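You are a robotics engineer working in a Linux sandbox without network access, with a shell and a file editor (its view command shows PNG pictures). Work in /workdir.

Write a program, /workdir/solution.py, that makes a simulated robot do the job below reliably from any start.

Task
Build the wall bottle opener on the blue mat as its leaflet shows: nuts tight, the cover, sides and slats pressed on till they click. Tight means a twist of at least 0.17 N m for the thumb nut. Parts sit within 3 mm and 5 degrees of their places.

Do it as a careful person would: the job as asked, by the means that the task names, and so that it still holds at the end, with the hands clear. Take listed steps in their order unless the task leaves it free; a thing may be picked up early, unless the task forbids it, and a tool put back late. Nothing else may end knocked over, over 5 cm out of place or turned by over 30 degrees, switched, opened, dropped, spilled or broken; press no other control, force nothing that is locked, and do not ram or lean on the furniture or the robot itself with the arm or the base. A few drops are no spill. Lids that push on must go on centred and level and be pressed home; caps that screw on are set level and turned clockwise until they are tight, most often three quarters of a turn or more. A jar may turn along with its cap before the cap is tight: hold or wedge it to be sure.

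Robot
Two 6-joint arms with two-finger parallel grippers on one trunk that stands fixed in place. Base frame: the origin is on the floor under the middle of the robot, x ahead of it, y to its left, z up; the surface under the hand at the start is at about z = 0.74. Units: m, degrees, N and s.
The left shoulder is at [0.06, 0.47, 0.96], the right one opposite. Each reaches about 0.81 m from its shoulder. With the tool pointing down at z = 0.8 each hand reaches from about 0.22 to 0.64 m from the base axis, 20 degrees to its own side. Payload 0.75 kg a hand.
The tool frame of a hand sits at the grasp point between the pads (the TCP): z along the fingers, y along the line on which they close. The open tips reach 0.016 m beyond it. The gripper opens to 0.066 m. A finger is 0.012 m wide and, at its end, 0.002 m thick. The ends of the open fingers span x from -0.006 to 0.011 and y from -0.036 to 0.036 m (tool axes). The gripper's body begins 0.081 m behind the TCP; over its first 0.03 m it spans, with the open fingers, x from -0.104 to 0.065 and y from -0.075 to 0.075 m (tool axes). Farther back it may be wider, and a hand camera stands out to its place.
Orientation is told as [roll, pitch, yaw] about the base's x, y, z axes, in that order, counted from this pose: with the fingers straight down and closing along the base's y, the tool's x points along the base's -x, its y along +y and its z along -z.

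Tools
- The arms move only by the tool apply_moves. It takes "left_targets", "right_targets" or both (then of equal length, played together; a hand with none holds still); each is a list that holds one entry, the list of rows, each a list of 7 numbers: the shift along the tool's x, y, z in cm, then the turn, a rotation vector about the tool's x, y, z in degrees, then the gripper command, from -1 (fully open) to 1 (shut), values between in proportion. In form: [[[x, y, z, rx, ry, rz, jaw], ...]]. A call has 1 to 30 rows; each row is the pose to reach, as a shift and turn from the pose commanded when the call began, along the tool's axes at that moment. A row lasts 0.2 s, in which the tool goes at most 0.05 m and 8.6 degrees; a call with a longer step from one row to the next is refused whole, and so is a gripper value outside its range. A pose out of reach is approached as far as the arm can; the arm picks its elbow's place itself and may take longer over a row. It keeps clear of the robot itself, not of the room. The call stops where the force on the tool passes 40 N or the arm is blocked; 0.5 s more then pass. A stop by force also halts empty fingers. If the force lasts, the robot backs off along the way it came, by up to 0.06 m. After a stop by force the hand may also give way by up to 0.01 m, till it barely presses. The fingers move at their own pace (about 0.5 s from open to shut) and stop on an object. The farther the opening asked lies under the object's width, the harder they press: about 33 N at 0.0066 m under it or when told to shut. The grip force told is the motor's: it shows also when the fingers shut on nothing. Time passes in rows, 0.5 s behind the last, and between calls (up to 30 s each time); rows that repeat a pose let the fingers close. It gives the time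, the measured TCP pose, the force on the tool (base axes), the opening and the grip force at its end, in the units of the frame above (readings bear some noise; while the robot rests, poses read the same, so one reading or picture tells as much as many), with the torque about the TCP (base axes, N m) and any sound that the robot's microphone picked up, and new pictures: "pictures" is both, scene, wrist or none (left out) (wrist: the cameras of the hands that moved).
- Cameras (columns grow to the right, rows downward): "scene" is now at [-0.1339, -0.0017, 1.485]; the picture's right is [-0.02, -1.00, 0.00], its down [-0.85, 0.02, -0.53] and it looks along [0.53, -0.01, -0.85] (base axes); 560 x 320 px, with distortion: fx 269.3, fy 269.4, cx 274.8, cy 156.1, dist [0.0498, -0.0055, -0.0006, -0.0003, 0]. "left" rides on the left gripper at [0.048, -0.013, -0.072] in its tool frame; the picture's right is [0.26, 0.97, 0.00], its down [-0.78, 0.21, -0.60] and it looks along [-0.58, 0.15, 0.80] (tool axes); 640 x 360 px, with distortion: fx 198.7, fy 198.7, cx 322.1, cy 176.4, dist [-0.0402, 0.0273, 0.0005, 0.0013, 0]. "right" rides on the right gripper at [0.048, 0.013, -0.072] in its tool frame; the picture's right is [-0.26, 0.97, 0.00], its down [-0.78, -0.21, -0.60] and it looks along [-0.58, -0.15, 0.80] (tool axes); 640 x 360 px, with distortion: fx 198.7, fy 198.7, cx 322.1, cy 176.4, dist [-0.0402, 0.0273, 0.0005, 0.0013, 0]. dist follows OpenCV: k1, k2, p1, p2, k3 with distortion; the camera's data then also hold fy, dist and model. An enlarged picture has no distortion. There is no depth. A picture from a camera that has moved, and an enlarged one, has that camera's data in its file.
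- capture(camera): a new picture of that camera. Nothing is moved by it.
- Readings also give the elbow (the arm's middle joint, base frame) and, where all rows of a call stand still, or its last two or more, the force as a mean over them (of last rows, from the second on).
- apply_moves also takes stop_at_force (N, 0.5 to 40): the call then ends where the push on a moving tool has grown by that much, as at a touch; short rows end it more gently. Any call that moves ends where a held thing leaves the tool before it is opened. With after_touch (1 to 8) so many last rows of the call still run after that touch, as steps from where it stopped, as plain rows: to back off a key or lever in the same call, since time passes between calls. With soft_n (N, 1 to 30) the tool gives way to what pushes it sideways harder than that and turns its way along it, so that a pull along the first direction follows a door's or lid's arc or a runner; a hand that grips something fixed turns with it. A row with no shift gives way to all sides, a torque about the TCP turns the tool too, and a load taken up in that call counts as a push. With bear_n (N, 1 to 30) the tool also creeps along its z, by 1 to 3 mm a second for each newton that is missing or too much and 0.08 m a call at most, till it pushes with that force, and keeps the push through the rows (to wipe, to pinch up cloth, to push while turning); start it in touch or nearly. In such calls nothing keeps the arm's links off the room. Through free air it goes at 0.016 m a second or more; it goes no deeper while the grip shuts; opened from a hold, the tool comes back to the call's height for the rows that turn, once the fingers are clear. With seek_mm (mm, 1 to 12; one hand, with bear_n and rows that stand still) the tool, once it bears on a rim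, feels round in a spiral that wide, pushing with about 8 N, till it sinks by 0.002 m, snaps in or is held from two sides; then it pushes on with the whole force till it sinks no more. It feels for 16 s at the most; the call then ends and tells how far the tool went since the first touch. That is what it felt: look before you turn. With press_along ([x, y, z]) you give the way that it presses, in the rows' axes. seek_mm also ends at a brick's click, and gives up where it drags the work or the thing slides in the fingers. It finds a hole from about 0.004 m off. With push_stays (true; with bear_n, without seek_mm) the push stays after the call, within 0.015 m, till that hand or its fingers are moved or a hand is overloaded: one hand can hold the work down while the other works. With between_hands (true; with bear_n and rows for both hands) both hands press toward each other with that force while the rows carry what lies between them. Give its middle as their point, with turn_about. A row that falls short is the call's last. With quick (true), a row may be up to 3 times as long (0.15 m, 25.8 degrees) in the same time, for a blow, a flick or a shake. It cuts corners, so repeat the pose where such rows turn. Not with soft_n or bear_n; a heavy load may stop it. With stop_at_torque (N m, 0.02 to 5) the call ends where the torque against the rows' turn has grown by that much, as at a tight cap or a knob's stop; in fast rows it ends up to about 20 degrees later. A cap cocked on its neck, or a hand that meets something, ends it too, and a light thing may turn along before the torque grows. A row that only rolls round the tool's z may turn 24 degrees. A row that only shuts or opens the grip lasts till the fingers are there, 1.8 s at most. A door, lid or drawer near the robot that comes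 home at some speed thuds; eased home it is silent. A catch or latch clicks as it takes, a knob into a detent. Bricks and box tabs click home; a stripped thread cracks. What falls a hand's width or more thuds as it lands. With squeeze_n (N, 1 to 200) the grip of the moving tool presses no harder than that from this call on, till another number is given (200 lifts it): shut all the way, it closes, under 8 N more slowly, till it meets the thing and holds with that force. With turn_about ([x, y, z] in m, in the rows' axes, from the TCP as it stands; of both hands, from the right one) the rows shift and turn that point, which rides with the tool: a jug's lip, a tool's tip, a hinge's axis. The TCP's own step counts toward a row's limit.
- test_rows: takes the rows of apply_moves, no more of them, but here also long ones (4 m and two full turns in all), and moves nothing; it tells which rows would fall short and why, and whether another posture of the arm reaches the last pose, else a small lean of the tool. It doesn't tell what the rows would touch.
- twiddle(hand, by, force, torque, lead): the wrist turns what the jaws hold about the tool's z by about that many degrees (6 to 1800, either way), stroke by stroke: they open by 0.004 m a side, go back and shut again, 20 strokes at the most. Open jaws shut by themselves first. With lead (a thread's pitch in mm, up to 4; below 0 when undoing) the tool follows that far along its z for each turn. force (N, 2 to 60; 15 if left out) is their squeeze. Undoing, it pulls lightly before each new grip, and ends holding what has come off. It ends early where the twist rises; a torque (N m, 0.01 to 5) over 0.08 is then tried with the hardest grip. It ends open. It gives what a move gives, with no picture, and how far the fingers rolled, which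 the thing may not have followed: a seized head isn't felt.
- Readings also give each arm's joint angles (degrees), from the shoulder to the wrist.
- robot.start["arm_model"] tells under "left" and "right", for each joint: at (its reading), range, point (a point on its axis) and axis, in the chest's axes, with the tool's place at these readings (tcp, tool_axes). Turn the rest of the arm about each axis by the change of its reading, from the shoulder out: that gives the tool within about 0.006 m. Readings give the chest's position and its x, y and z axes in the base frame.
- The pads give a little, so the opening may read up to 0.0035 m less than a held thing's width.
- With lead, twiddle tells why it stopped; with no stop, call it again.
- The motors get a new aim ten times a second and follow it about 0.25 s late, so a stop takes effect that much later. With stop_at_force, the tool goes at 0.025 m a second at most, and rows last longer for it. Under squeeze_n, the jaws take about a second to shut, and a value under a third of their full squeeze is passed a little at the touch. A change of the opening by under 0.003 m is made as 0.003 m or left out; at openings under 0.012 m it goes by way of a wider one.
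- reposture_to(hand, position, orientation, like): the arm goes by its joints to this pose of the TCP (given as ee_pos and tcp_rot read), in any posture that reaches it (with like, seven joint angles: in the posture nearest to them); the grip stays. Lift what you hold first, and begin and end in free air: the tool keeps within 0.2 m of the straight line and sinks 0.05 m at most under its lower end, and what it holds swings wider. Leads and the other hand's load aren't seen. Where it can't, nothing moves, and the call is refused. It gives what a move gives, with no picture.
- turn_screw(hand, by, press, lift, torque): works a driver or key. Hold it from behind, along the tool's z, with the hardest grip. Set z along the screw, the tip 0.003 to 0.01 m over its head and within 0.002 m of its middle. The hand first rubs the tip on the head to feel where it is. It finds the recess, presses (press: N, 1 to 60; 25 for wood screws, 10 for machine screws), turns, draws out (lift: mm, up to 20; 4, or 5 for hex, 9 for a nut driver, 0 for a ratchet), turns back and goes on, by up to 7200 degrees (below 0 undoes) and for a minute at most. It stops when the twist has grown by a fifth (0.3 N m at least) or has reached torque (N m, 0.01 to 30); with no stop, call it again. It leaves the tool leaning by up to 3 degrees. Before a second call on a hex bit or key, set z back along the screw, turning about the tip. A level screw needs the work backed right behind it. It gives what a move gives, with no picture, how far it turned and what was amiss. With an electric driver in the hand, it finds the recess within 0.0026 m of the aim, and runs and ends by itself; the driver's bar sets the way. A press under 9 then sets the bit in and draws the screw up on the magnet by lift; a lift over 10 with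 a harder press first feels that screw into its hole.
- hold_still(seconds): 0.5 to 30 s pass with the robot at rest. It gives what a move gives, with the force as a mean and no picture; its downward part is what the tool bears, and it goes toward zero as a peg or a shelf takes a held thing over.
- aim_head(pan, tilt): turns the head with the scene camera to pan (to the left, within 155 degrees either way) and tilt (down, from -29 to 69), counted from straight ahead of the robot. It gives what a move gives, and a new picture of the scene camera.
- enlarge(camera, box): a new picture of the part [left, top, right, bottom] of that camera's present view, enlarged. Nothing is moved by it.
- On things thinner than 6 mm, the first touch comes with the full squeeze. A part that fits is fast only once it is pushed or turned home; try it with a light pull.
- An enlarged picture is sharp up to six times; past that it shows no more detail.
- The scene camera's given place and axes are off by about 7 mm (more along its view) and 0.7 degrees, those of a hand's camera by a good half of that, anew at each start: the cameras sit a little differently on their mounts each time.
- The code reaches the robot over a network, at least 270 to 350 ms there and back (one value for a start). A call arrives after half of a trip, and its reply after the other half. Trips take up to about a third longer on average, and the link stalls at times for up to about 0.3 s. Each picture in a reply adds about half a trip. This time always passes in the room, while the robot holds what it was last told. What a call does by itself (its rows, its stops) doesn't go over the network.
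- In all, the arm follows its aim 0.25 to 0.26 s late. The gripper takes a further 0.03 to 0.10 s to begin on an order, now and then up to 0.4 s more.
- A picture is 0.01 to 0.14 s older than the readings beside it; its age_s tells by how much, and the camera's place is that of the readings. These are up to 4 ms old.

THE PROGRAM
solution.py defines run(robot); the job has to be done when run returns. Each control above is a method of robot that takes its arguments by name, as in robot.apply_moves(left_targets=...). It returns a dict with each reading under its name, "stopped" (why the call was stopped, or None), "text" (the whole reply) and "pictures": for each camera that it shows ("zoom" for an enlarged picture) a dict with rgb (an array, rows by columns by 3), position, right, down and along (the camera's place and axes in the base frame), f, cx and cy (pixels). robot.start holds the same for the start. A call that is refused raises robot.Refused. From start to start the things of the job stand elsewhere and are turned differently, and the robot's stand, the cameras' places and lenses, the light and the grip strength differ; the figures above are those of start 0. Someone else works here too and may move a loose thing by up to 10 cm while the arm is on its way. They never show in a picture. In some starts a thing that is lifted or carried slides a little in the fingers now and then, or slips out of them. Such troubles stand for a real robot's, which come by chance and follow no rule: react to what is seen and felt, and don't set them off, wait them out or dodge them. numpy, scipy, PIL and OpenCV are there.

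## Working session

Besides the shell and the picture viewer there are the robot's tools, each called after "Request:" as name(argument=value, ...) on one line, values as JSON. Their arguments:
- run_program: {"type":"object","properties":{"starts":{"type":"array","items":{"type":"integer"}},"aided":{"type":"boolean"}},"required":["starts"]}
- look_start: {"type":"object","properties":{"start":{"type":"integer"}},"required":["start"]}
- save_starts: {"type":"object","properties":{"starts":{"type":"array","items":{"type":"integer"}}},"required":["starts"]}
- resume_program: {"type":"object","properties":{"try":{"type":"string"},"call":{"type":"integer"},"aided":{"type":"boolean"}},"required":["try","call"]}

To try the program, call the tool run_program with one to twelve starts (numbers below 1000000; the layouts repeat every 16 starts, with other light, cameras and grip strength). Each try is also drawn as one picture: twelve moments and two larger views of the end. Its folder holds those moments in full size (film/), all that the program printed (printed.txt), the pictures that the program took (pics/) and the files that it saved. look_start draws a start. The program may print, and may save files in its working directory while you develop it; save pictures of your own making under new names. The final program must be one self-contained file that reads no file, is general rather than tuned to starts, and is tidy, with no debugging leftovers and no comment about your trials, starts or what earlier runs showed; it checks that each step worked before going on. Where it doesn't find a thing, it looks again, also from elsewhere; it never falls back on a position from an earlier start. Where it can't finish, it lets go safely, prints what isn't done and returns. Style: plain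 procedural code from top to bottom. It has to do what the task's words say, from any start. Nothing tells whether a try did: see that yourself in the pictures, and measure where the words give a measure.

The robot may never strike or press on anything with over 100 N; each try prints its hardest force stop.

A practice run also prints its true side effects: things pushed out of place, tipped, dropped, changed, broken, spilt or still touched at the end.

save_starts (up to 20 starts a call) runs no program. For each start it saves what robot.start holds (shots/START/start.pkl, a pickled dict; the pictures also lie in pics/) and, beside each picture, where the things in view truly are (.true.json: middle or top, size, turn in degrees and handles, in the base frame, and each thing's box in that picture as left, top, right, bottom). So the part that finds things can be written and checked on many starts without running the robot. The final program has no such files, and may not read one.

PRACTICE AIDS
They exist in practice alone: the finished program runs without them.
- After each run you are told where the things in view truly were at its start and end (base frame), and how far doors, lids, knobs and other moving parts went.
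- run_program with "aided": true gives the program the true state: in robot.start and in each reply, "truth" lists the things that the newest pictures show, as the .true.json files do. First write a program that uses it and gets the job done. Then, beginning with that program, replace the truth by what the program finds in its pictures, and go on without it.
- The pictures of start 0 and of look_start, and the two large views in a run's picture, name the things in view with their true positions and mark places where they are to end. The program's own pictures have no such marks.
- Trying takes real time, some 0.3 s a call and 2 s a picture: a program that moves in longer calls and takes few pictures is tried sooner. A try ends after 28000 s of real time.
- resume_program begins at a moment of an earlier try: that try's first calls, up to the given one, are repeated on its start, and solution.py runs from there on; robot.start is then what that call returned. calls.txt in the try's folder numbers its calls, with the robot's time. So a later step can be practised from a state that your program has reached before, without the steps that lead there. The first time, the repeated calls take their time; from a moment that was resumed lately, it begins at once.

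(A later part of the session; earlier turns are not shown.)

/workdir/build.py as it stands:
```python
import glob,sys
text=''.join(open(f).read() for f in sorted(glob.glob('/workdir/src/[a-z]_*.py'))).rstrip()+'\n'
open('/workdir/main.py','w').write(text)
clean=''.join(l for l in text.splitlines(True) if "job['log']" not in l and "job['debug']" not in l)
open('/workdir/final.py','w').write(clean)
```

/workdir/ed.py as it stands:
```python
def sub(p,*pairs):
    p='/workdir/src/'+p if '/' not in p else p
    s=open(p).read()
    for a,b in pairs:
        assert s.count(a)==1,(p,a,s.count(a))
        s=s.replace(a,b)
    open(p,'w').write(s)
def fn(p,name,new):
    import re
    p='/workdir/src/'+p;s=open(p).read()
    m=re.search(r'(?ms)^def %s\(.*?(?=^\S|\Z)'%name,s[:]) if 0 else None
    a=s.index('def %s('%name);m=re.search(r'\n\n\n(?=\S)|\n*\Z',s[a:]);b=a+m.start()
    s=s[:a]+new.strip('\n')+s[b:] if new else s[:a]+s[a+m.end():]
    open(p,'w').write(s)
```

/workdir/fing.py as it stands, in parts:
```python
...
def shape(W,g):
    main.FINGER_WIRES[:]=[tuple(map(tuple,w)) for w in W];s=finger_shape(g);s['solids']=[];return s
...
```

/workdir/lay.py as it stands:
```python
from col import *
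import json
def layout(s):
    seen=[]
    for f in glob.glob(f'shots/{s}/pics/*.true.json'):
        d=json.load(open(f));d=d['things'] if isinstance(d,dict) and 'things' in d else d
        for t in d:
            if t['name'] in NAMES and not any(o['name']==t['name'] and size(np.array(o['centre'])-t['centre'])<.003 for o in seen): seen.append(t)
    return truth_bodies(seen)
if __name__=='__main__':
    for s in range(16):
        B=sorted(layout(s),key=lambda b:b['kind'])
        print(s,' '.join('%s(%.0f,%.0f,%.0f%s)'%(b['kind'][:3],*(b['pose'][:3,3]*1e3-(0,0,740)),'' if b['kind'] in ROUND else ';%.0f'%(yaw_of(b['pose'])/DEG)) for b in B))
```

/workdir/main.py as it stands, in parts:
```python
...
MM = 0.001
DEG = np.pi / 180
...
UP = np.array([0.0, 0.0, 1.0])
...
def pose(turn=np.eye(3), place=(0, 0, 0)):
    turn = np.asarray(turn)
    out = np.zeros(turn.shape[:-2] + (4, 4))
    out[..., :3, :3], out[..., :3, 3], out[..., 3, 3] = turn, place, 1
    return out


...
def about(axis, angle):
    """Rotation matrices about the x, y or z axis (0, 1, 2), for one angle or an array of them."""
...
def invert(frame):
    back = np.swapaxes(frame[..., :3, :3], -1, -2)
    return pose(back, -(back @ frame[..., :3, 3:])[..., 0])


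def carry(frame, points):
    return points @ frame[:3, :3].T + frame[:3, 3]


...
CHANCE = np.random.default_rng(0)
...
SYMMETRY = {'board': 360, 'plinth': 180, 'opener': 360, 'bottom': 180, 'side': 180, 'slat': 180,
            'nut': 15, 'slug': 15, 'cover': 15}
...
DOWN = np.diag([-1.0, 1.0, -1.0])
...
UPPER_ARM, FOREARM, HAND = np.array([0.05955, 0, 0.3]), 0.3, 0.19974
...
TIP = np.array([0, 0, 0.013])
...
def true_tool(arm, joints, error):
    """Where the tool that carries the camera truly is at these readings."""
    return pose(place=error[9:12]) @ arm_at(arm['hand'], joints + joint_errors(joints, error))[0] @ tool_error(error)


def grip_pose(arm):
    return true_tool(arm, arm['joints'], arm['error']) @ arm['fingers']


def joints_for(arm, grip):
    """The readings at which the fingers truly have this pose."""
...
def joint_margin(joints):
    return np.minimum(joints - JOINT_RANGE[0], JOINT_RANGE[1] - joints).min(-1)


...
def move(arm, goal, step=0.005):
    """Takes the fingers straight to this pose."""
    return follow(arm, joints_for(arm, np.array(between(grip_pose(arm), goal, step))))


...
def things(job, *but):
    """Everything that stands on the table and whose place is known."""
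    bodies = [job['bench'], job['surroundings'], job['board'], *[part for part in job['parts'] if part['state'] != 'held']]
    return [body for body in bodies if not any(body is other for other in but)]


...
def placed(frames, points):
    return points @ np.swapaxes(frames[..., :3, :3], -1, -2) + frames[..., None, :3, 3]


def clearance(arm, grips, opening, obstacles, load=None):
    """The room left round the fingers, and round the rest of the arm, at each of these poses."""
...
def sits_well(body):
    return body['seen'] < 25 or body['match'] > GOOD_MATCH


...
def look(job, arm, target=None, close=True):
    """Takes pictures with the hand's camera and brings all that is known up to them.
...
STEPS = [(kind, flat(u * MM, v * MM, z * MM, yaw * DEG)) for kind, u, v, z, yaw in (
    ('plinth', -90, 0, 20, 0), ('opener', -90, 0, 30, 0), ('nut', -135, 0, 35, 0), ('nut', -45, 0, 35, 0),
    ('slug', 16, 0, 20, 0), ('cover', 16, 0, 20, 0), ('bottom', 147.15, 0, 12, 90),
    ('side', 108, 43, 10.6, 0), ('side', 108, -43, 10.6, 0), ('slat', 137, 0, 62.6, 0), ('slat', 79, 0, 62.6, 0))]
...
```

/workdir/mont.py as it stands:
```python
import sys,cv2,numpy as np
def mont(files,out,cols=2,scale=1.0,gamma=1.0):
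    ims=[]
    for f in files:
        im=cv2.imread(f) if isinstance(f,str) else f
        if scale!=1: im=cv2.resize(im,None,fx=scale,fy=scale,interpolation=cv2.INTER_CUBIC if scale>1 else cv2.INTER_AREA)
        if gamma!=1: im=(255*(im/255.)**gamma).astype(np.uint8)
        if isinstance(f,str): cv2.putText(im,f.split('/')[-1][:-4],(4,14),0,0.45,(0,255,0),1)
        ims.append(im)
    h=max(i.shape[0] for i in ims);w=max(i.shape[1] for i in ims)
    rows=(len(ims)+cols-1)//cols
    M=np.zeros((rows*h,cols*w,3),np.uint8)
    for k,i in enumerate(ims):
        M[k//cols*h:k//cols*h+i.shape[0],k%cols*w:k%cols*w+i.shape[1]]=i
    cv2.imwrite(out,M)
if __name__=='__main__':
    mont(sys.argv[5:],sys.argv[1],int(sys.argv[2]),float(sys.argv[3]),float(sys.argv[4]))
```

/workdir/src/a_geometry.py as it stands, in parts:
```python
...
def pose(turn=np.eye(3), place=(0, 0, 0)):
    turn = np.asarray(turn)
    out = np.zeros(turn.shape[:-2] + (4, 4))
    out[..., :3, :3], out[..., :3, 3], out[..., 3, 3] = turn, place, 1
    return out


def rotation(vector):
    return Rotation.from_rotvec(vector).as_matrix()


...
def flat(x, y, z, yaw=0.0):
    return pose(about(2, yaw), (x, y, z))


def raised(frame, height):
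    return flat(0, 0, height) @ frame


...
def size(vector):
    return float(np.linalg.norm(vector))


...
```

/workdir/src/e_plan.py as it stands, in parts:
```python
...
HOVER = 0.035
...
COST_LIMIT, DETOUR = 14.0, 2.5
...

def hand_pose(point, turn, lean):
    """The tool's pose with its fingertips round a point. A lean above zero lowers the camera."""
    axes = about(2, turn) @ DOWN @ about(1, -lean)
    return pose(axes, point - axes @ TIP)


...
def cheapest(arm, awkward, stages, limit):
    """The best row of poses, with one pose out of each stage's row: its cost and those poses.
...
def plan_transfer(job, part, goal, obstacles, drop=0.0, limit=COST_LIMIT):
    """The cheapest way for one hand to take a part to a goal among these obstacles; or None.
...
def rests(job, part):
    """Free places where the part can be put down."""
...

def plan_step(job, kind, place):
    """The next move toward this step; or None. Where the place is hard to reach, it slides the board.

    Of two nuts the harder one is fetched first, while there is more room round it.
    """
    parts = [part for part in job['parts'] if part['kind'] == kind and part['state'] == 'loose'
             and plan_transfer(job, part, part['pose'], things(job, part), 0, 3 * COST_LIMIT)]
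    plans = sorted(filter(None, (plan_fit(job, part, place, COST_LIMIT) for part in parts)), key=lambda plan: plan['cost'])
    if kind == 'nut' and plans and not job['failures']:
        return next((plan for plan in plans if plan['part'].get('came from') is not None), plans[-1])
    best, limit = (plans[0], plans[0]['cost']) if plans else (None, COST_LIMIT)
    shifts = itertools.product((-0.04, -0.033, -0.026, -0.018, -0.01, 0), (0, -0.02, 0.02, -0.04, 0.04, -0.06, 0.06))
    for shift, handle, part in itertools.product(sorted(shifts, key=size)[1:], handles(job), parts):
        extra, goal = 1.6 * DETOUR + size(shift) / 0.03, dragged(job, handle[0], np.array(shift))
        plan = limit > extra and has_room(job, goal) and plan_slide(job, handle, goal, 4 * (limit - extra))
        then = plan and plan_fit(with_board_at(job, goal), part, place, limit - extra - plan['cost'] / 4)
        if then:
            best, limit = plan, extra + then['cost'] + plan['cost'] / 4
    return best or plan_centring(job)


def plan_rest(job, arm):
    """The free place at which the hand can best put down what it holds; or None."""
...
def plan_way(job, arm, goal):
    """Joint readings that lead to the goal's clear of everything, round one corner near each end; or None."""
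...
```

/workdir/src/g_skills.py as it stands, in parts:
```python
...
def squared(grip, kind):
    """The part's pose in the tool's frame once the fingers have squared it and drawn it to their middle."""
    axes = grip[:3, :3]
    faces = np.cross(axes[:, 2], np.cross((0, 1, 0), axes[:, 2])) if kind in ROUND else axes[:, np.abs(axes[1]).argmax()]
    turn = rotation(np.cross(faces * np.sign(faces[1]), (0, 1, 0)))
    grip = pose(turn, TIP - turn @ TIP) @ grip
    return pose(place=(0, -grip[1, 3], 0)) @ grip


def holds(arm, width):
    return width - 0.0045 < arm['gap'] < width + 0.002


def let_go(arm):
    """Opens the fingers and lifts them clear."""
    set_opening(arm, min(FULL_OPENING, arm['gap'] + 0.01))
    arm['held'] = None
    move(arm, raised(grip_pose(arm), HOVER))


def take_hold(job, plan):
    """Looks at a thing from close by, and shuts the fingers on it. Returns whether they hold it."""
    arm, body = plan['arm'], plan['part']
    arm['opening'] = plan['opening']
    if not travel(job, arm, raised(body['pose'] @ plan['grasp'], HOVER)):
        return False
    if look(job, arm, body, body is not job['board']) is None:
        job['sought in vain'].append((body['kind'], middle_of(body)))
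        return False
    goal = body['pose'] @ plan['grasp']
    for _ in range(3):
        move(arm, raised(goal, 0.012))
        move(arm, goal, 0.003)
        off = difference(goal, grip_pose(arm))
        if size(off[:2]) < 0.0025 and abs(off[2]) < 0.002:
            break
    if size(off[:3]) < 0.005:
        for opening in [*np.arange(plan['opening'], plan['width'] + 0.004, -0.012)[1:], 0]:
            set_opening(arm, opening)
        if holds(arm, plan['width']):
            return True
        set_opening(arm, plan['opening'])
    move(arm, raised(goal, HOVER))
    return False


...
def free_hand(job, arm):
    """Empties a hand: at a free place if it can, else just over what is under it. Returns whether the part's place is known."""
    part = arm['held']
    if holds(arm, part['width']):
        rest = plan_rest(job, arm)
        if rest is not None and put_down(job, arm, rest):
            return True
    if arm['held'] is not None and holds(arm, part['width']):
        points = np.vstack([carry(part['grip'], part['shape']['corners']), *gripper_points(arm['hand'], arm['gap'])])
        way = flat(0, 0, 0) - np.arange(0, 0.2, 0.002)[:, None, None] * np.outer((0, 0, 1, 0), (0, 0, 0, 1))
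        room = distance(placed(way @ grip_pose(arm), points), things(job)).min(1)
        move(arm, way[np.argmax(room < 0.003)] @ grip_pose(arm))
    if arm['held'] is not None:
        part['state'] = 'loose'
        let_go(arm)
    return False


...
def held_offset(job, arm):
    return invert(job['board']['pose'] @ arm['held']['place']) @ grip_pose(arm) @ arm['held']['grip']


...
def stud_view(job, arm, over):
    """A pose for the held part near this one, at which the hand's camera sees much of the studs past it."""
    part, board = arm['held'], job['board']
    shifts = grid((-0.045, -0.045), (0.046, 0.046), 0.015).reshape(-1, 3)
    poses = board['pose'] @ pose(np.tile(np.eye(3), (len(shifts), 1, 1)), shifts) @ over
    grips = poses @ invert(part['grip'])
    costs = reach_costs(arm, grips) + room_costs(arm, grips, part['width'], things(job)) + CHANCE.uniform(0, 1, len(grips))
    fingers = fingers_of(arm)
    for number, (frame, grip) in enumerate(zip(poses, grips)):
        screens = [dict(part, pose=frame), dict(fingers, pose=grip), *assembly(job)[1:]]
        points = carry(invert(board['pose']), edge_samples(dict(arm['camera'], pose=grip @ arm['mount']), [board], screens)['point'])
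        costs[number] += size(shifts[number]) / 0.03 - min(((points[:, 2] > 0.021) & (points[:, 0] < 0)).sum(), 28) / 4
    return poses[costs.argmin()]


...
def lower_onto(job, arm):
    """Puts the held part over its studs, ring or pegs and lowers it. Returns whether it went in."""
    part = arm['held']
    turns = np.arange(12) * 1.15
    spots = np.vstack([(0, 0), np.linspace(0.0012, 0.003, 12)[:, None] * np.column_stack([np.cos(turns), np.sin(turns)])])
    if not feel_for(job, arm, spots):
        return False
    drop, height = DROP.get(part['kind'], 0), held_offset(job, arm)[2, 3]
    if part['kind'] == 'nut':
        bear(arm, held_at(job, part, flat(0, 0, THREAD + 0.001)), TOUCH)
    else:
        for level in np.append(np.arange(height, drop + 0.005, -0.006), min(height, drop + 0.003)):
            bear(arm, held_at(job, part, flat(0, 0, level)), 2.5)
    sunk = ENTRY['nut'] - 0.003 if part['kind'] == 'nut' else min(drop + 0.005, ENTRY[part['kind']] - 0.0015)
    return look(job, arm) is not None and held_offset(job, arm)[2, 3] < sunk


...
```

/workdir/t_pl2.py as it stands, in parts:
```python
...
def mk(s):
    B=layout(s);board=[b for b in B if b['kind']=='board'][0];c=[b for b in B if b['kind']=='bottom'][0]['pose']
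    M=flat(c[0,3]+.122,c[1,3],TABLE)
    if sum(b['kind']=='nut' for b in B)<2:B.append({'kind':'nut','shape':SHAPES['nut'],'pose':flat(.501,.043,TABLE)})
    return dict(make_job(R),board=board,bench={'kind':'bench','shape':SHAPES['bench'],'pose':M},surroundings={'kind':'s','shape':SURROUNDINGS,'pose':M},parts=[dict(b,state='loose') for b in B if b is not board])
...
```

View /workdir/runs/031_start32/film.png

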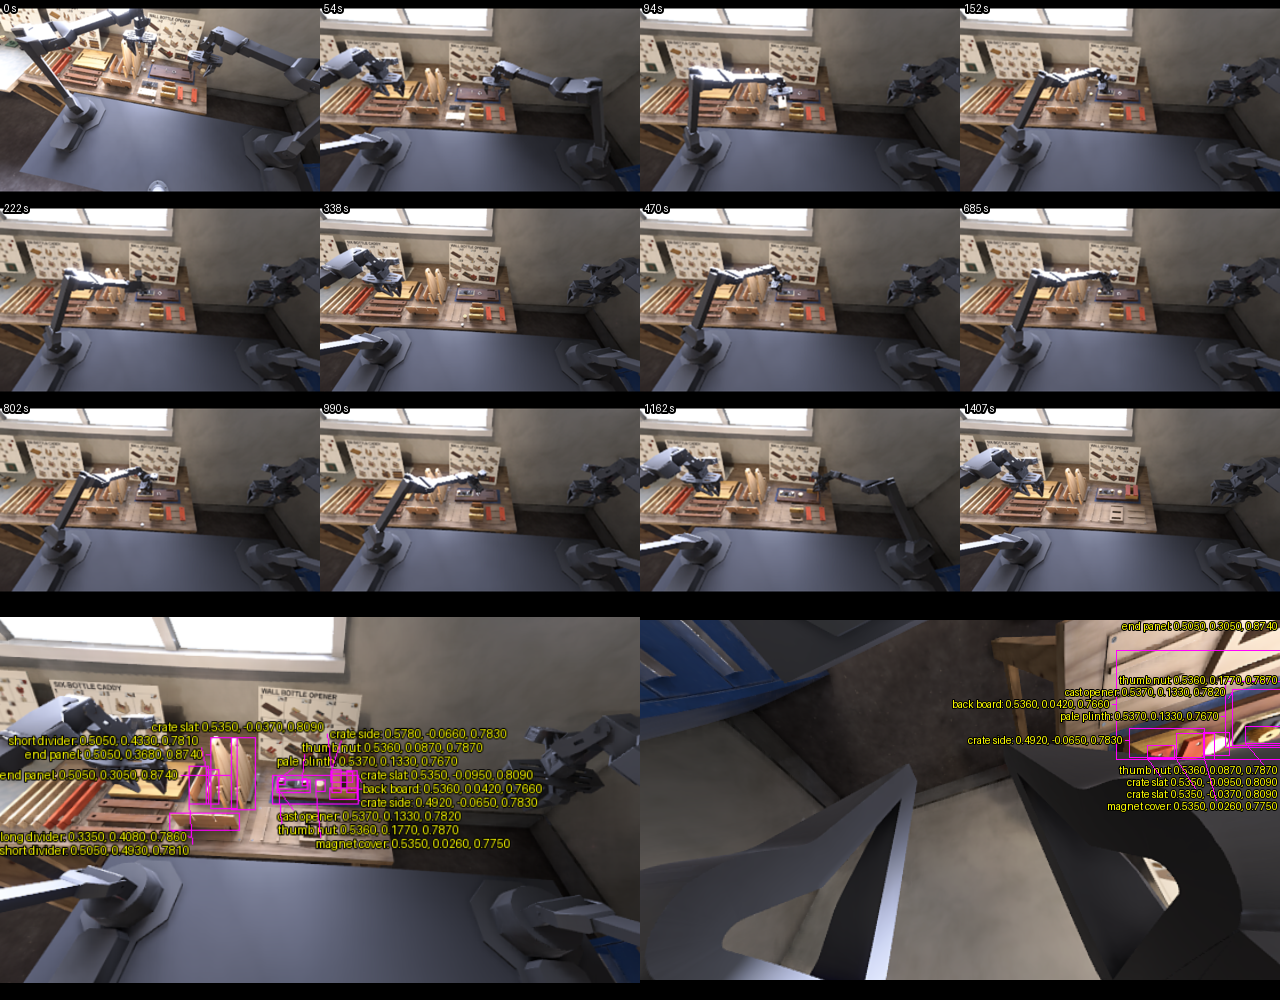

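```bash
cd /workdir; cp final.py final_031.py; cat runs/031_start32/printed.txt; ls runs/031_start32; du -sh runs; df -h /workdir | tail -1
```

```text
The bottle opener is built.
calls.txt
film
film.png
pics
printed.txt
solution.py
2.2G	runs
/dev/vda        252G  3.7G   78G   5% /
```

```bash
cd /workdir; export PYTHONPATH=.:$PYTHONPATH; grep -v apply_moves runs/031_start32/calls.txt | awk '{printf "%s:%s:%s ",$1,$2,substr($4,1,1)}' | cut -c1-1500; echo; ls runs/031_start32/pics/*.png | xargs -n1 basename | tr '\n' ' ' | sed 's/.png//g' | cut -c1-1400
```

```text
1:1.7:r 2:3.7:r 3:5.1:a 4:5.6:c 5:6.0:e 6:6.4:e 7:6.9:e 8:7.3:e 11:21.7:c 12:22.1:e 14:24.1:c 15:24.6:e 17:27.1:c 19:31.3:c 21:36.2:c 26:49.1:c 27:49.6:e 29:51.6:c 30:52.0:e 32:54.2:c 34:58.1:c 36:62.8:c 40:76.6:c 41:77.0:e 51:101.0:c 52:101.4:e 55:105.7:c 56:106.2:e 63:116.1:c 64:116.5:e 68:123.2:c 69:123.7:e 71:128.4:c 72:128.9:e 78:141.6:c 79:142.1:e 82:145.7:c 83:146.2:e 88:152.7:c 89:153.1:e 93:159.9:c 94:160.3:e 97:173.2:c 98:173.6:e 108:191.1:c 109:191.6:e 112:194.9:c 113:195.4:e 150:248.0:c 151:248.4:e 154:251.8:c 155:252.4:e 178:285.4:c 179:285.8:e 183:291.3:c 184:291.8:e 187:295.1:c 188:295.6:e 192:301.2:c 193:301.6:e 199:318.6:c 200:319.0:e 205:328.8:c 206:329.2:e 209:337.7:c 210:338.2:e 211:338.7:e 212:339.1:e 213:339.6:e 216:347.6:c 217:348.1:e 224:364.2:c 225:364.7:e 228:368.2:c 229:368.7:e 233:374.3:c 234:374.7:e 246:394.3:c 247:394.7:e 250:403.7:c 251:404.2:e 270:447.1:c 271:447.6:e 290:489.6:c 291:490.1:e 310:531.9:c 311:532.3:e 330:575.3:c 331:575.7:e 348:612.5:r 350:614.2:c 351:614.7:e 368:652.7:r 370:654.0:c 371:654.5:e 373:657.4:c 374:657.9:e 376:661.6:c 377:662.1:e 384:676.8:c 385:677.3:e 388:680.3:c 389:680.8:e 394:687.4:c 395:687.8:e 407:707.8:c 408:708.2:e 411:718.8:c 412:719.2:e 428:757.1:c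 429:757.6:e 445:793.3:c 446:793.7:e 462:830.7:c 463:831.2:e 479:868.5:c 480:869.0:e 496:906.3:c 497:906.8:e 512:942.6:r 514:944.7:c 515:945.2:e 520:952.8:r 522:954.2:c 523:954.8:e 525:958.4:c 526:958.9:e 530:971.6:c 531:972.1:e 538:988.4:c 539:988.9:e 542:992.1:c 

000_left 000_right 000_scene 003_scene 004_scene 005_zoom 006_zoom 007_zoom 008_zoom 012_left 013_zoom 015_left 016_zoom 019_left 021_left 024_left 031_right 032_zoom 034_right 035_zoom 038_right 040_right 043_right 049_left 050_zoom 064_left 065_zoom 069_left 070_zoom 078_left 079_zoom 084_left 085_zoom 088_left 089_zoom 096_left 097_zoom 101_left 102_zoom 108_left 109_zoom 113_left 114_zoom 118_left 119_zoom 131_left 132_zoom 135_left 136_zoom 178_left 179_zoom 182_left 183_zoom 208_left 209_zoom 214_left 215_zoom 218_left 219_zoom 223_left 224_zoom 231_left 232_zoom 238_left 239_zoom 242_scene 243_zoom 244_zoom 245_zoom 246_zoom 249_left 250_zoom 258_left 259_zoom 262_left 263_zoom 267_left 268_zoom 281_left 282_zoom 286_left 287_zoom 308_left 309_zoom 329_left 330_zoom 351_left 352_zoom 372_left 373_zoom 393_left 394_zoom 415_left 416_zoom 418_left 419_zoom 421_left 422_zoom 429_left 430_zoom 433_left 434_zoom 440_left 441_zoom 453_left 454_zoom 457_left 458_zoom 475_left 476_zoom 493_left 494_zoom 511_left 512_zoom 529_left 530_zoom 547_left 548_zoom 566_left 567_zoom 574_left 575_zoom 577_left 578_zoom 582_left 583_zoom 590_left 591_zoom 595_left 596_zoom 600_left 601_zoom 605_left 606_zoom 610_right 611_zoom 617_right 618_zoom 621_right 622_zoom 627_right 628_zoom 634_right 635_zoom 637_right 638_zoom 647_right 648_zoom 651_right 652_zoom 660_right 661_zoom 665_right 666
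```

```bash
cd /workdir; export PYTHONPATH=.:$PYTHONPATH; P=runs/031_start32/pics; python3 mont.py v/a.png 3 0.66 0.8 $P/131_left.png $P/132_zoom.png $P/136_zoom.png $P/179_zoom.png $P/183_zoom.png $P/209_zoom.png $P/215_zoom.png $P/219_zoom.png $P/223_left.png $P/231_left.png $P/238_left.png $P/263_zoom.png
```

```text
(no output)
```

View /workdir/v/a.png

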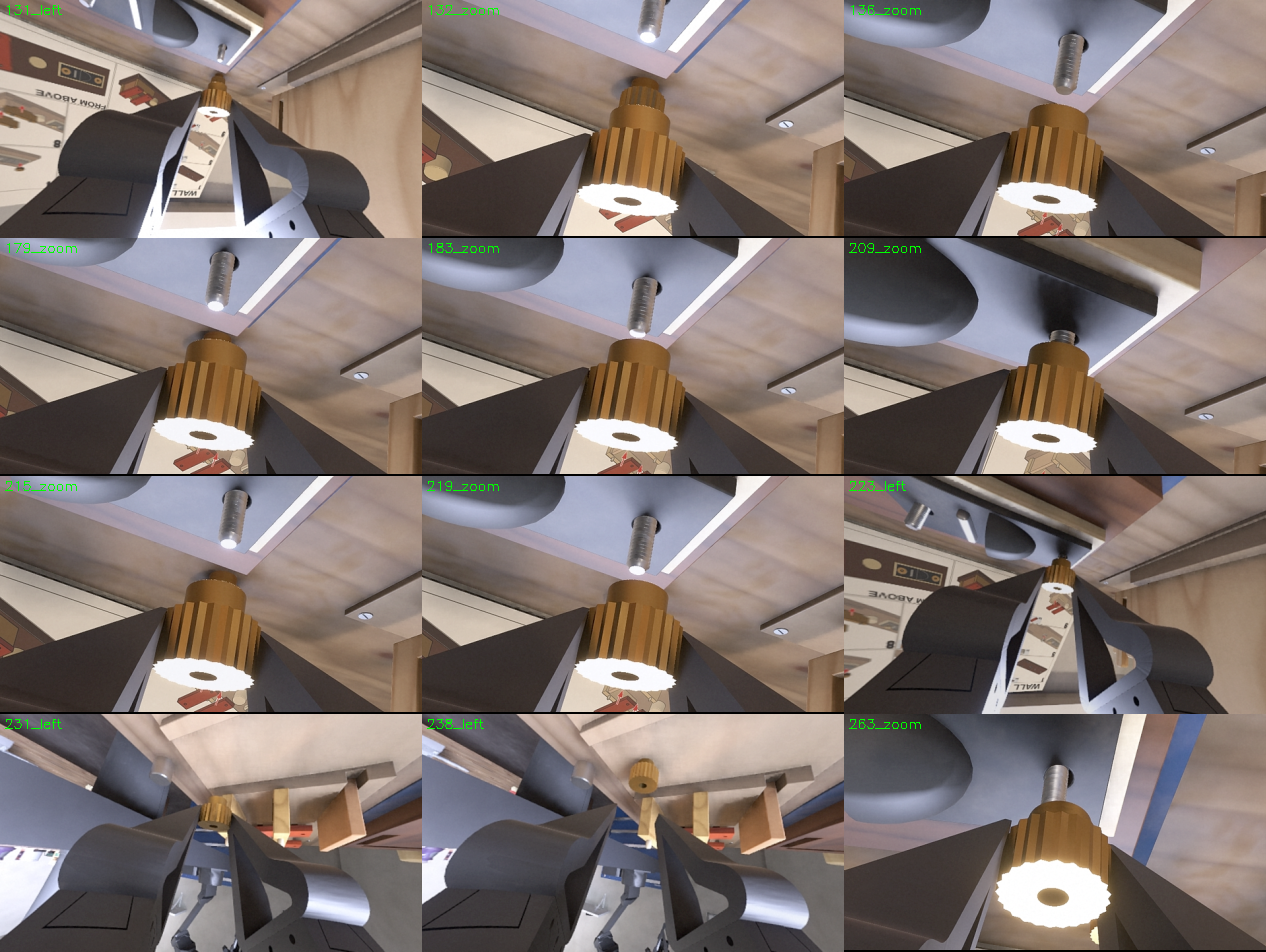

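```bash
cd /workdir; export PYTHONPATH=.:$PYTHONPATH OMP_NUM_THREADS=1; cat > t_x.py <<'EOF'
from t_pl2 import *
np.set_printoptions(precision=0,suppress=True,linewidth=200)
for s in (12,14):
    j=mk(s);arm=j['arms'][0]
    nut=max((p for p in j['parts'] if p['kind']=='nut'),key=lambda p:p['pose'][0,3]);obs=things(j,nut);c=nut['pose'][:3,3]+UP*.0145
    def ev(X):
        ax=about(2,X[:,0]*DEG)@about(0,X[:,2]*DEG)@DOWN@about(1,-X[:,1]*DEG)
        G=pose(ax,c-(ax@np.column_stack([X[:,3],0*X[:,3],X[:,4]])[...,None]*MM)[...,0]);q=joints_for(arm,G);m=joint_margin(q)+2*DEG
        y=ax[:,:,1];h=y*(1,1,0);p=.0118*h/np.linalg.norm(h,axis=1)[:,None]+.0065*np.sign(y[:,2:])*UP
        P=placed(invert(G),np.stack([c+p,c-p],1));pad=np.min([.016-P[...,2],.005+.2*(.016-P[...,2])-P[...,0],.005+.36*(.016-P[...,2])+P[...,0]],(0,2))
        r=np.full(len(X),-1.);ok=(m>0)&(pad>0);G=G[ok]
        F,B=clearance(arm,G,.033,obs)
        r[ok]=np.min([F+.001,(B+.004)/2,pad[ok]-.001,m[ok]/DEG*.001],0)
        return r,(F,B,pad[ok],q[ok]/DEG,G)
    rng=np.random.default_rng(0)
    for R in (25,35,45,60):
        X=rng.uniform((0,-80,-R,-5,2),(360,80,R,5,13),(30000,5));r=ev(X)[0]
        for sg in (6,4,3,2,1,1):
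            X=X[np.argsort(-r)[:30]];X=np.vstack([X,np.repeat(X,20,0)+rng.normal(0,sg,(600,5))*(1,1,1,.3,.3)]);X[:,2]=X[:,2].clip(-R,R);r=ev(X)[0]
        x=X[r.argmax()];rr,(F,B,A,q,G)=ev(x[None])
        print(s,R,x,'%.1f'%(rr[0]*1e3),np.r_[F,B,A]*1e3,q[0],carry(invert(j['bench']['pose']),G[0,:3,3]-HAND*G[0,:3,2])*1e3,flush=True)
EOF
python3 t_x.py
```

```text
12 25 [ 48.  44. -25.  -4.  15.] -2.3 [-3. -8.  1.] [ -39.   70.   43.   56.   56. -126.] [-28. 162. 151.]
12 35 [338.  28.  35.  -1.  14.] -0.6 [-1. -5.  1.] [-38.  70.  39.  47.  58. -29.] [-13. 170. 168.]
12 45 [333.  28.  40.   3.  13.] -0.3 [-1. -5.  1.] [-38.  69.  43.  52.  55. -27.] [-20. 170. 160.]
12 60 [338.  30.  37.   3.  13.] 0.1 [-1. -4.  1.] [-38.  70.  41.  50.  56. -30.] [-17. 169. 162.]
14 25 [ 33.  -5. -25.  -1.  12.] 2.5 [1. 2. 3.] [ -6.  67.  37. -25.  65. -30.] [112. 363. 205.]
14 35 [ 46. -10. -24.  -2.  11.] 2.5 [1. 2. 4.] [ -7.  66.  40. -26.  63. -41.] [108. 364. 204.]
14 45 [ 49. -14. -25.  -3.  12.] 2.4 [1. 6. 3.] [ -6.  68.  38. -29.  65. -41.] [112. 373. 201.]
14 60 [ 48. -13. -26.  -3.  12.] 2.4 [1. 5. 3.] [ -6.  66.  41. -28.  63. -40.] [107. 371. 201.]
```

```bash
cd /workdir; export PYTHONPATH=.:$PYTHONPATH OMP_NUM_THREADS=1; cat > /tmp/e6.py <<'EOF'
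from ed import *
sub('a_geometry.py',("""    turn = np.asarray(turn)
    out = np.zeros(turn.shape[:-2] + (4, 4))
""","""    out = np.zeros(np.broadcast_shapes(np.shape(turn)[:-2], np.shape(place)[:-1]) + (4, 4))
"""))
sub('g_skills.py',("pose(np.tile(np.eye(3), (len(shifts), 1, 1)), shifts)","pose(place=shifts)"))
sub('e_plan.py',('''def hand_pose(point, turn, lean):
    """The tool's pose with its fingertips round a point. A lean above zero lowers the camera."""
    axes = about(2, turn) @ DOWN @ about(1, -lean)
    return pose(axes, point - axes @ TIP)
''','''def hand_pose(point, turn, lean, roll=0.0):
    """The tool's pose with its fingertips round a point. A lean above zero lowers the camera; a roll lowers one finger."""
    axes = about(2, turn) @ about(0, roll) @ DOWN @ about(1, -lean)
    return pose(axes, point - axes @ TIP)


def backed(grips, way):
    """The fingers' poses drawn back by this way, as nearly straight up as their faces allow."""
    up = UP - grips[..., :3, 1] * grips[..., 2:3, 1]
    return pose(place=way * up / np.linalg.norm(up, axis=-1, keepdims=True)) @ grips
'''),
('''def plan_step(job, kind, place):''','''def rim_grasps(job, arm, nut, guesses):
    """Poses that hold a nut's knob from its upper rim to its lower one, and the least margin that each leaves.

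    A guess is a turn, a lean, a roll, and a shift of the fingers along their x and their z.
    """
    centre = carry(nut['pose'], UP * 0.0145)
    grips = hand_pose(centre, *guesses.T[:3]) @ pose(place=np.insert(guesses[:, 3:], 1, 0, axis=1))
    level = grips[:, :3, 1] * (1, 1, 0)
    rim = 0.0118 * level / np.linalg.norm(level, axis=1, keepdims=True) + 0.0065 * np.sign(grips[:, 2:3, 1]) * UP
    across, _, along = placed(invert(grips), centre + np.stack([rim, -rim], 1)).T
    on_pads = np.minimum(0.016 - along, 0.005 + 0.2 * (0.016 - along) - np.abs(across)).min(0)
    both = np.array([grips, backed(grips, HOVER)])
    margins = np.minimum(on_pads - 0.001, (joint_margin(joints_for(arm, both)).min(0) / DEG + 1) * 0.0015)
    near = margins > -0.002
    fingers, rest = clearance(arm, both[:, near].reshape(-1, 4, 4), 0.033, things(job, nut))
    margins[near] = np.minimum(margins[near], np.minimum(fingers + 0.001, rest / 2 + 0.002).reshape(2, -1).min(0))
    return grips, np.where(near, margins, -1)


def plan_fetch(job, nut):
    """A way to bring a nut that no level grasp reaches to a rest, with one finger lower than the other; or None."""
    best, least = None, -0.002
    for arm, side in itertools.product(job['arms'], (1, -1)):
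        low = np.array([0, -60 * DEG, (30 * side - 12) * DEG, -0.005, -0.003])
        high = np.array([360 * DEG, 65 * DEG, (30 * side + 12) * DEG, 0.005, 0.01])
        guesses = CHANCE.uniform(low, high, (20000, 5))
        for scatter in (6, 4, 3, 2, 1, 1):
            guesses = guesses[np.argsort(-rim_grasps(job, arm, nut, guesses)[1])[:25]]
            near = CHANCE.normal(np.repeat(guesses, 16, axis=0), scatter * np.array([DEG, DEG, DEG, 0.3 * MM, 0.3 * MM]))
            guesses = np.vstack([guesses, np.clip(near, low, high)])
        grips, margins = rim_grasps(job, arm, nut, guesses)
        grasp, roll = invert(nut['pose']) @ grips[margins.argmax()], abs(guesses[margins.argmax(), 2])
        width = 0.0236 * np.cos(roll) + 0.013 * np.sin(roll)
        rest = margins.max() > least and best_rest(job, arm, dict(nut, grip=invert(grasp), width=width), rests(job, nut), things(job, nut))
        if rest is not None and rest is not False:
            least = margins.max()
            best = {'move': 'rest', 'cost': least, 'arm': arm, 'part': nut, 'grasp': grasp, 'width': width, 'opening': 0.033, 'goal': rest}
    return best


def plan_step(job, kind, place):'''),
("""    parts = [part for part in job['parts'] if part['kind'] == kind and part['state'] == 'loose'
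             and plan_transfer(job, part, part['pose'], things(job, part), 0, 3 * COST_LIMIT)]
""","""    parts = []
    for part in job['parts']:
        if part['kind'] == kind and part['state'] == 'loose':
            if plan_transfer(job, part, part['pose'], things(job, part), 0, 1.6 * COST_LIMIT):
                parts.append(part)
            elif kind == 'nut' and (plan := plan_fetch(job, part)):
                return plan
"""))
fn('e_plan.py','plan_rest','''
def best_rest(job, arm, part, places, obstacles):
    """The one of these places at which a hand can best put down a part that it holds; or None."""
    turns = np.arange(0, 360, SYMMETRY[part['kind']]) * DEG
    grips = np.reshape([place @ flat(0, 0, 0, turns) @ invert(part['grip']) for place in places], (-1, len(turns), 4, 4))
    far = np.array([size(place[:3, 3] - part['pose'][:3, 3]) for place in places]) / 0.15
    poses = places and cheapest(arm, far, [(raised(grips, 0.002), part['width'] + 0.008, obstacles)], 3 * COST_LIMIT)[1]
    return raised(poses[0], -0.002) @ part['grip'] if poses else None
''')
sub('e_plan.py',("""        rest = margins.max() > least and best_rest(job, arm, dict(nut, grip=invert(grasp), width=width), rests(job, nut), things(job, nut))
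        if rest is not None and rest is not False:
""","""        rest = best_rest(arm, dict(nut, grip=invert(grasp), width=width), rests(job, nut), things(job, nut))
        if margins.max() > least and rest is not None:
"""),("def best_rest(job, arm,","def best_rest(arm,"))
sub('g_skills.py',("rest = plan_rest(job, arm)","rest = best_rest(arm, part, [part['came from'], *rests(job, part)], things(job))"),
("""    turn = rotation(np.cross(faces * np.sign(faces[1]), (0, 1, 0)))
""","""    turn = rotation(np.cross(faces * np.sign(faces[1]), (0, 1, 0)) * (abs(faces[1]) > np.cos(15 * DEG)))
"""),
("""    grip = pose(turn, TIP - turn @ TIP) @ grip
    return pose(place=(0, -grip[1, 3], 0)) @ grip""","""    grip = pose(turn, TIP - turn @ TIP) @ grip
    return pose(place=(0, -carry(grip, UP * 0.0145)[1], 0)) @ grip"""),
("""    arm['held'] = None
    move(arm, raised(grip_pose(arm), HOVER))""","""    arm['held'] = None
    move(arm, backed(grip_pose(arm), HOVER))"""),
("raised(body['pose'] @ plan['grasp'], HOVER)","backed(body['pose'] @ plan['grasp'], HOVER)"),
("move(arm, raised(goal, 0.012))","move(arm, backed(goal, 0.012))"),("    move(arm, raised(goal, HOVER))\n    return False","    move(arm, backed(goal, HOVER))\n    return False"),
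("""    move(arm, raised(grip_pose(arm), HOVER))
    return holds(arm, plan['width'])""","""    move(arm, backed(grip_pose(arm), HOVER))
    return holds(arm, plan['width'])"""),
("""    return look(job, arm) is not None and held_offset(job, arm)[2, 3] < sunk""","""    return (look(job, arm) is not None or sits_well(part)) and held_offset(job, arm)[2, 3] < sunk"""))
EOF
python3 /tmp/e6.py; python3 build.py; (timeout 500 python3 t_pl2.py 12 0 > /tmp/o1 2>&1 &  timeout 500 python3 t_pl2.py 14 7 > /tmp/o2 2>&1; wait); cat /tmp/o1 /tmp/o2; cat > t_x.py <<'EOF'
from t_pl2 import *
np.set_printoptions(precision=0,suppress=True,linewidth=200)
for s in (12,14):
    j=mk(s)
    for k,place in STEPS[:2]:[p for p in j['parts'] if p['kind']==k][0].update(pose=j['board']['pose']@place,state='set')
    t=time.time();pl=plan_step(j,*STEPS[2]);arm=pl['arm'];G=pl['part']['pose']@pl['grasp'];print(s,pl['move'],pl['cost']*1e3,np.arcsin(G[2,1])/DEG,joints_for(arm,G)/DEG,carry(invert(j['bench']['pose']),pl['goal'][:3,3])*1e3,joints_for(arm,pl['goal']@pl['grasp'])/DEG,'%.0fs'%(time.time()-t))
    arm['opening']=pl['opening'];arm['joints']=joints_for(arm,raised(j['board']['pose']@STEPS[1][1]@hand_pose(np.zeros(3),0,.3),.04))
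    for q in (joints_for(arm,backed(G,HOVER)),joints_for(arm,raised(pl['goal'],HOVER)@pl['grasp'])):
        t=time.time();p=plan_way(j,arm,q)
        if p is None:print('NONE',time.time()-t);continue
        g=true_tool(arm,p,arm['error'])@arm['fingers'];r=np.minimum(*clearance(arm,g,arm['opening'],things(j)))
        print(len(p),'%.1fs'%(time.time()-t),np.round(r*1e3).astype(int),'zmax',g[:,2,3].max().round(3));arm['joints']=q
EOF
python3 t_x.py
```

```text
12 [rS1>9,-53,1]r6 Rr5 Rl3~2 r1~3 r1 r0 r0 r0 [rB0>3,-0,-1]r0 r0 r0 40s
0 l1 l1 l1~5 l2~4 l2 r2 r0 r3 r0 r1 r1 5s
14 l1 l1 Rl2~5 l0~4 r3 r2 r0 r3 r0 r1 r1 21s
7 l1 l1 l1~5 l1~4 Rl3 Rl2 r3 [rB2>-18,-61,-6]r3 [rB2>1,-0,-0]r3 r2 l4 22s
12 rest -0.37355944444057537 40.181100110203154 [-39.  69.  44.  54.  54. -31.] [-130.  145.    4.] [-62.  40. 107.  96.  34. -75.] 13s
43 1.4s [ 6 16 30 30 30 30 30 30 30 30 30 30 30 30 30 30 30 30 30 30 30 30 30 30 30 30 30 30 30 30 30 30 30 30 30 30 30 27 22 16 12 10 10] zmax 1.128
18 0.3s [14 23 27 30 30 30 30 30 30 30 30 30 30 30 30 30 30 30] zmax 0.874
14 rest 2.466212886598527 -25.409034516226466 [ -7.  65.  42. -26.  61. -36.] [-130.  145.    4.] [-33.  50.  73. -15.  80.  46.] 15s
36 0.7s [30 30 30 30 30 30 30 30 30 30 30 30 30 30 30 30 30 30 30 30 30 26 26 24 23 25 27 28 29 30 25 19 14 10  6  6] zmax 1.112
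39 1.3s [12 20 30 30 30 30 30 30 30 30 30 30 30 30 30 30 30 30 30 30 30 30 30 30 30 30 30 30 30 30 30 30 30 30 30 30 30 30 30] zmax 1.078
```

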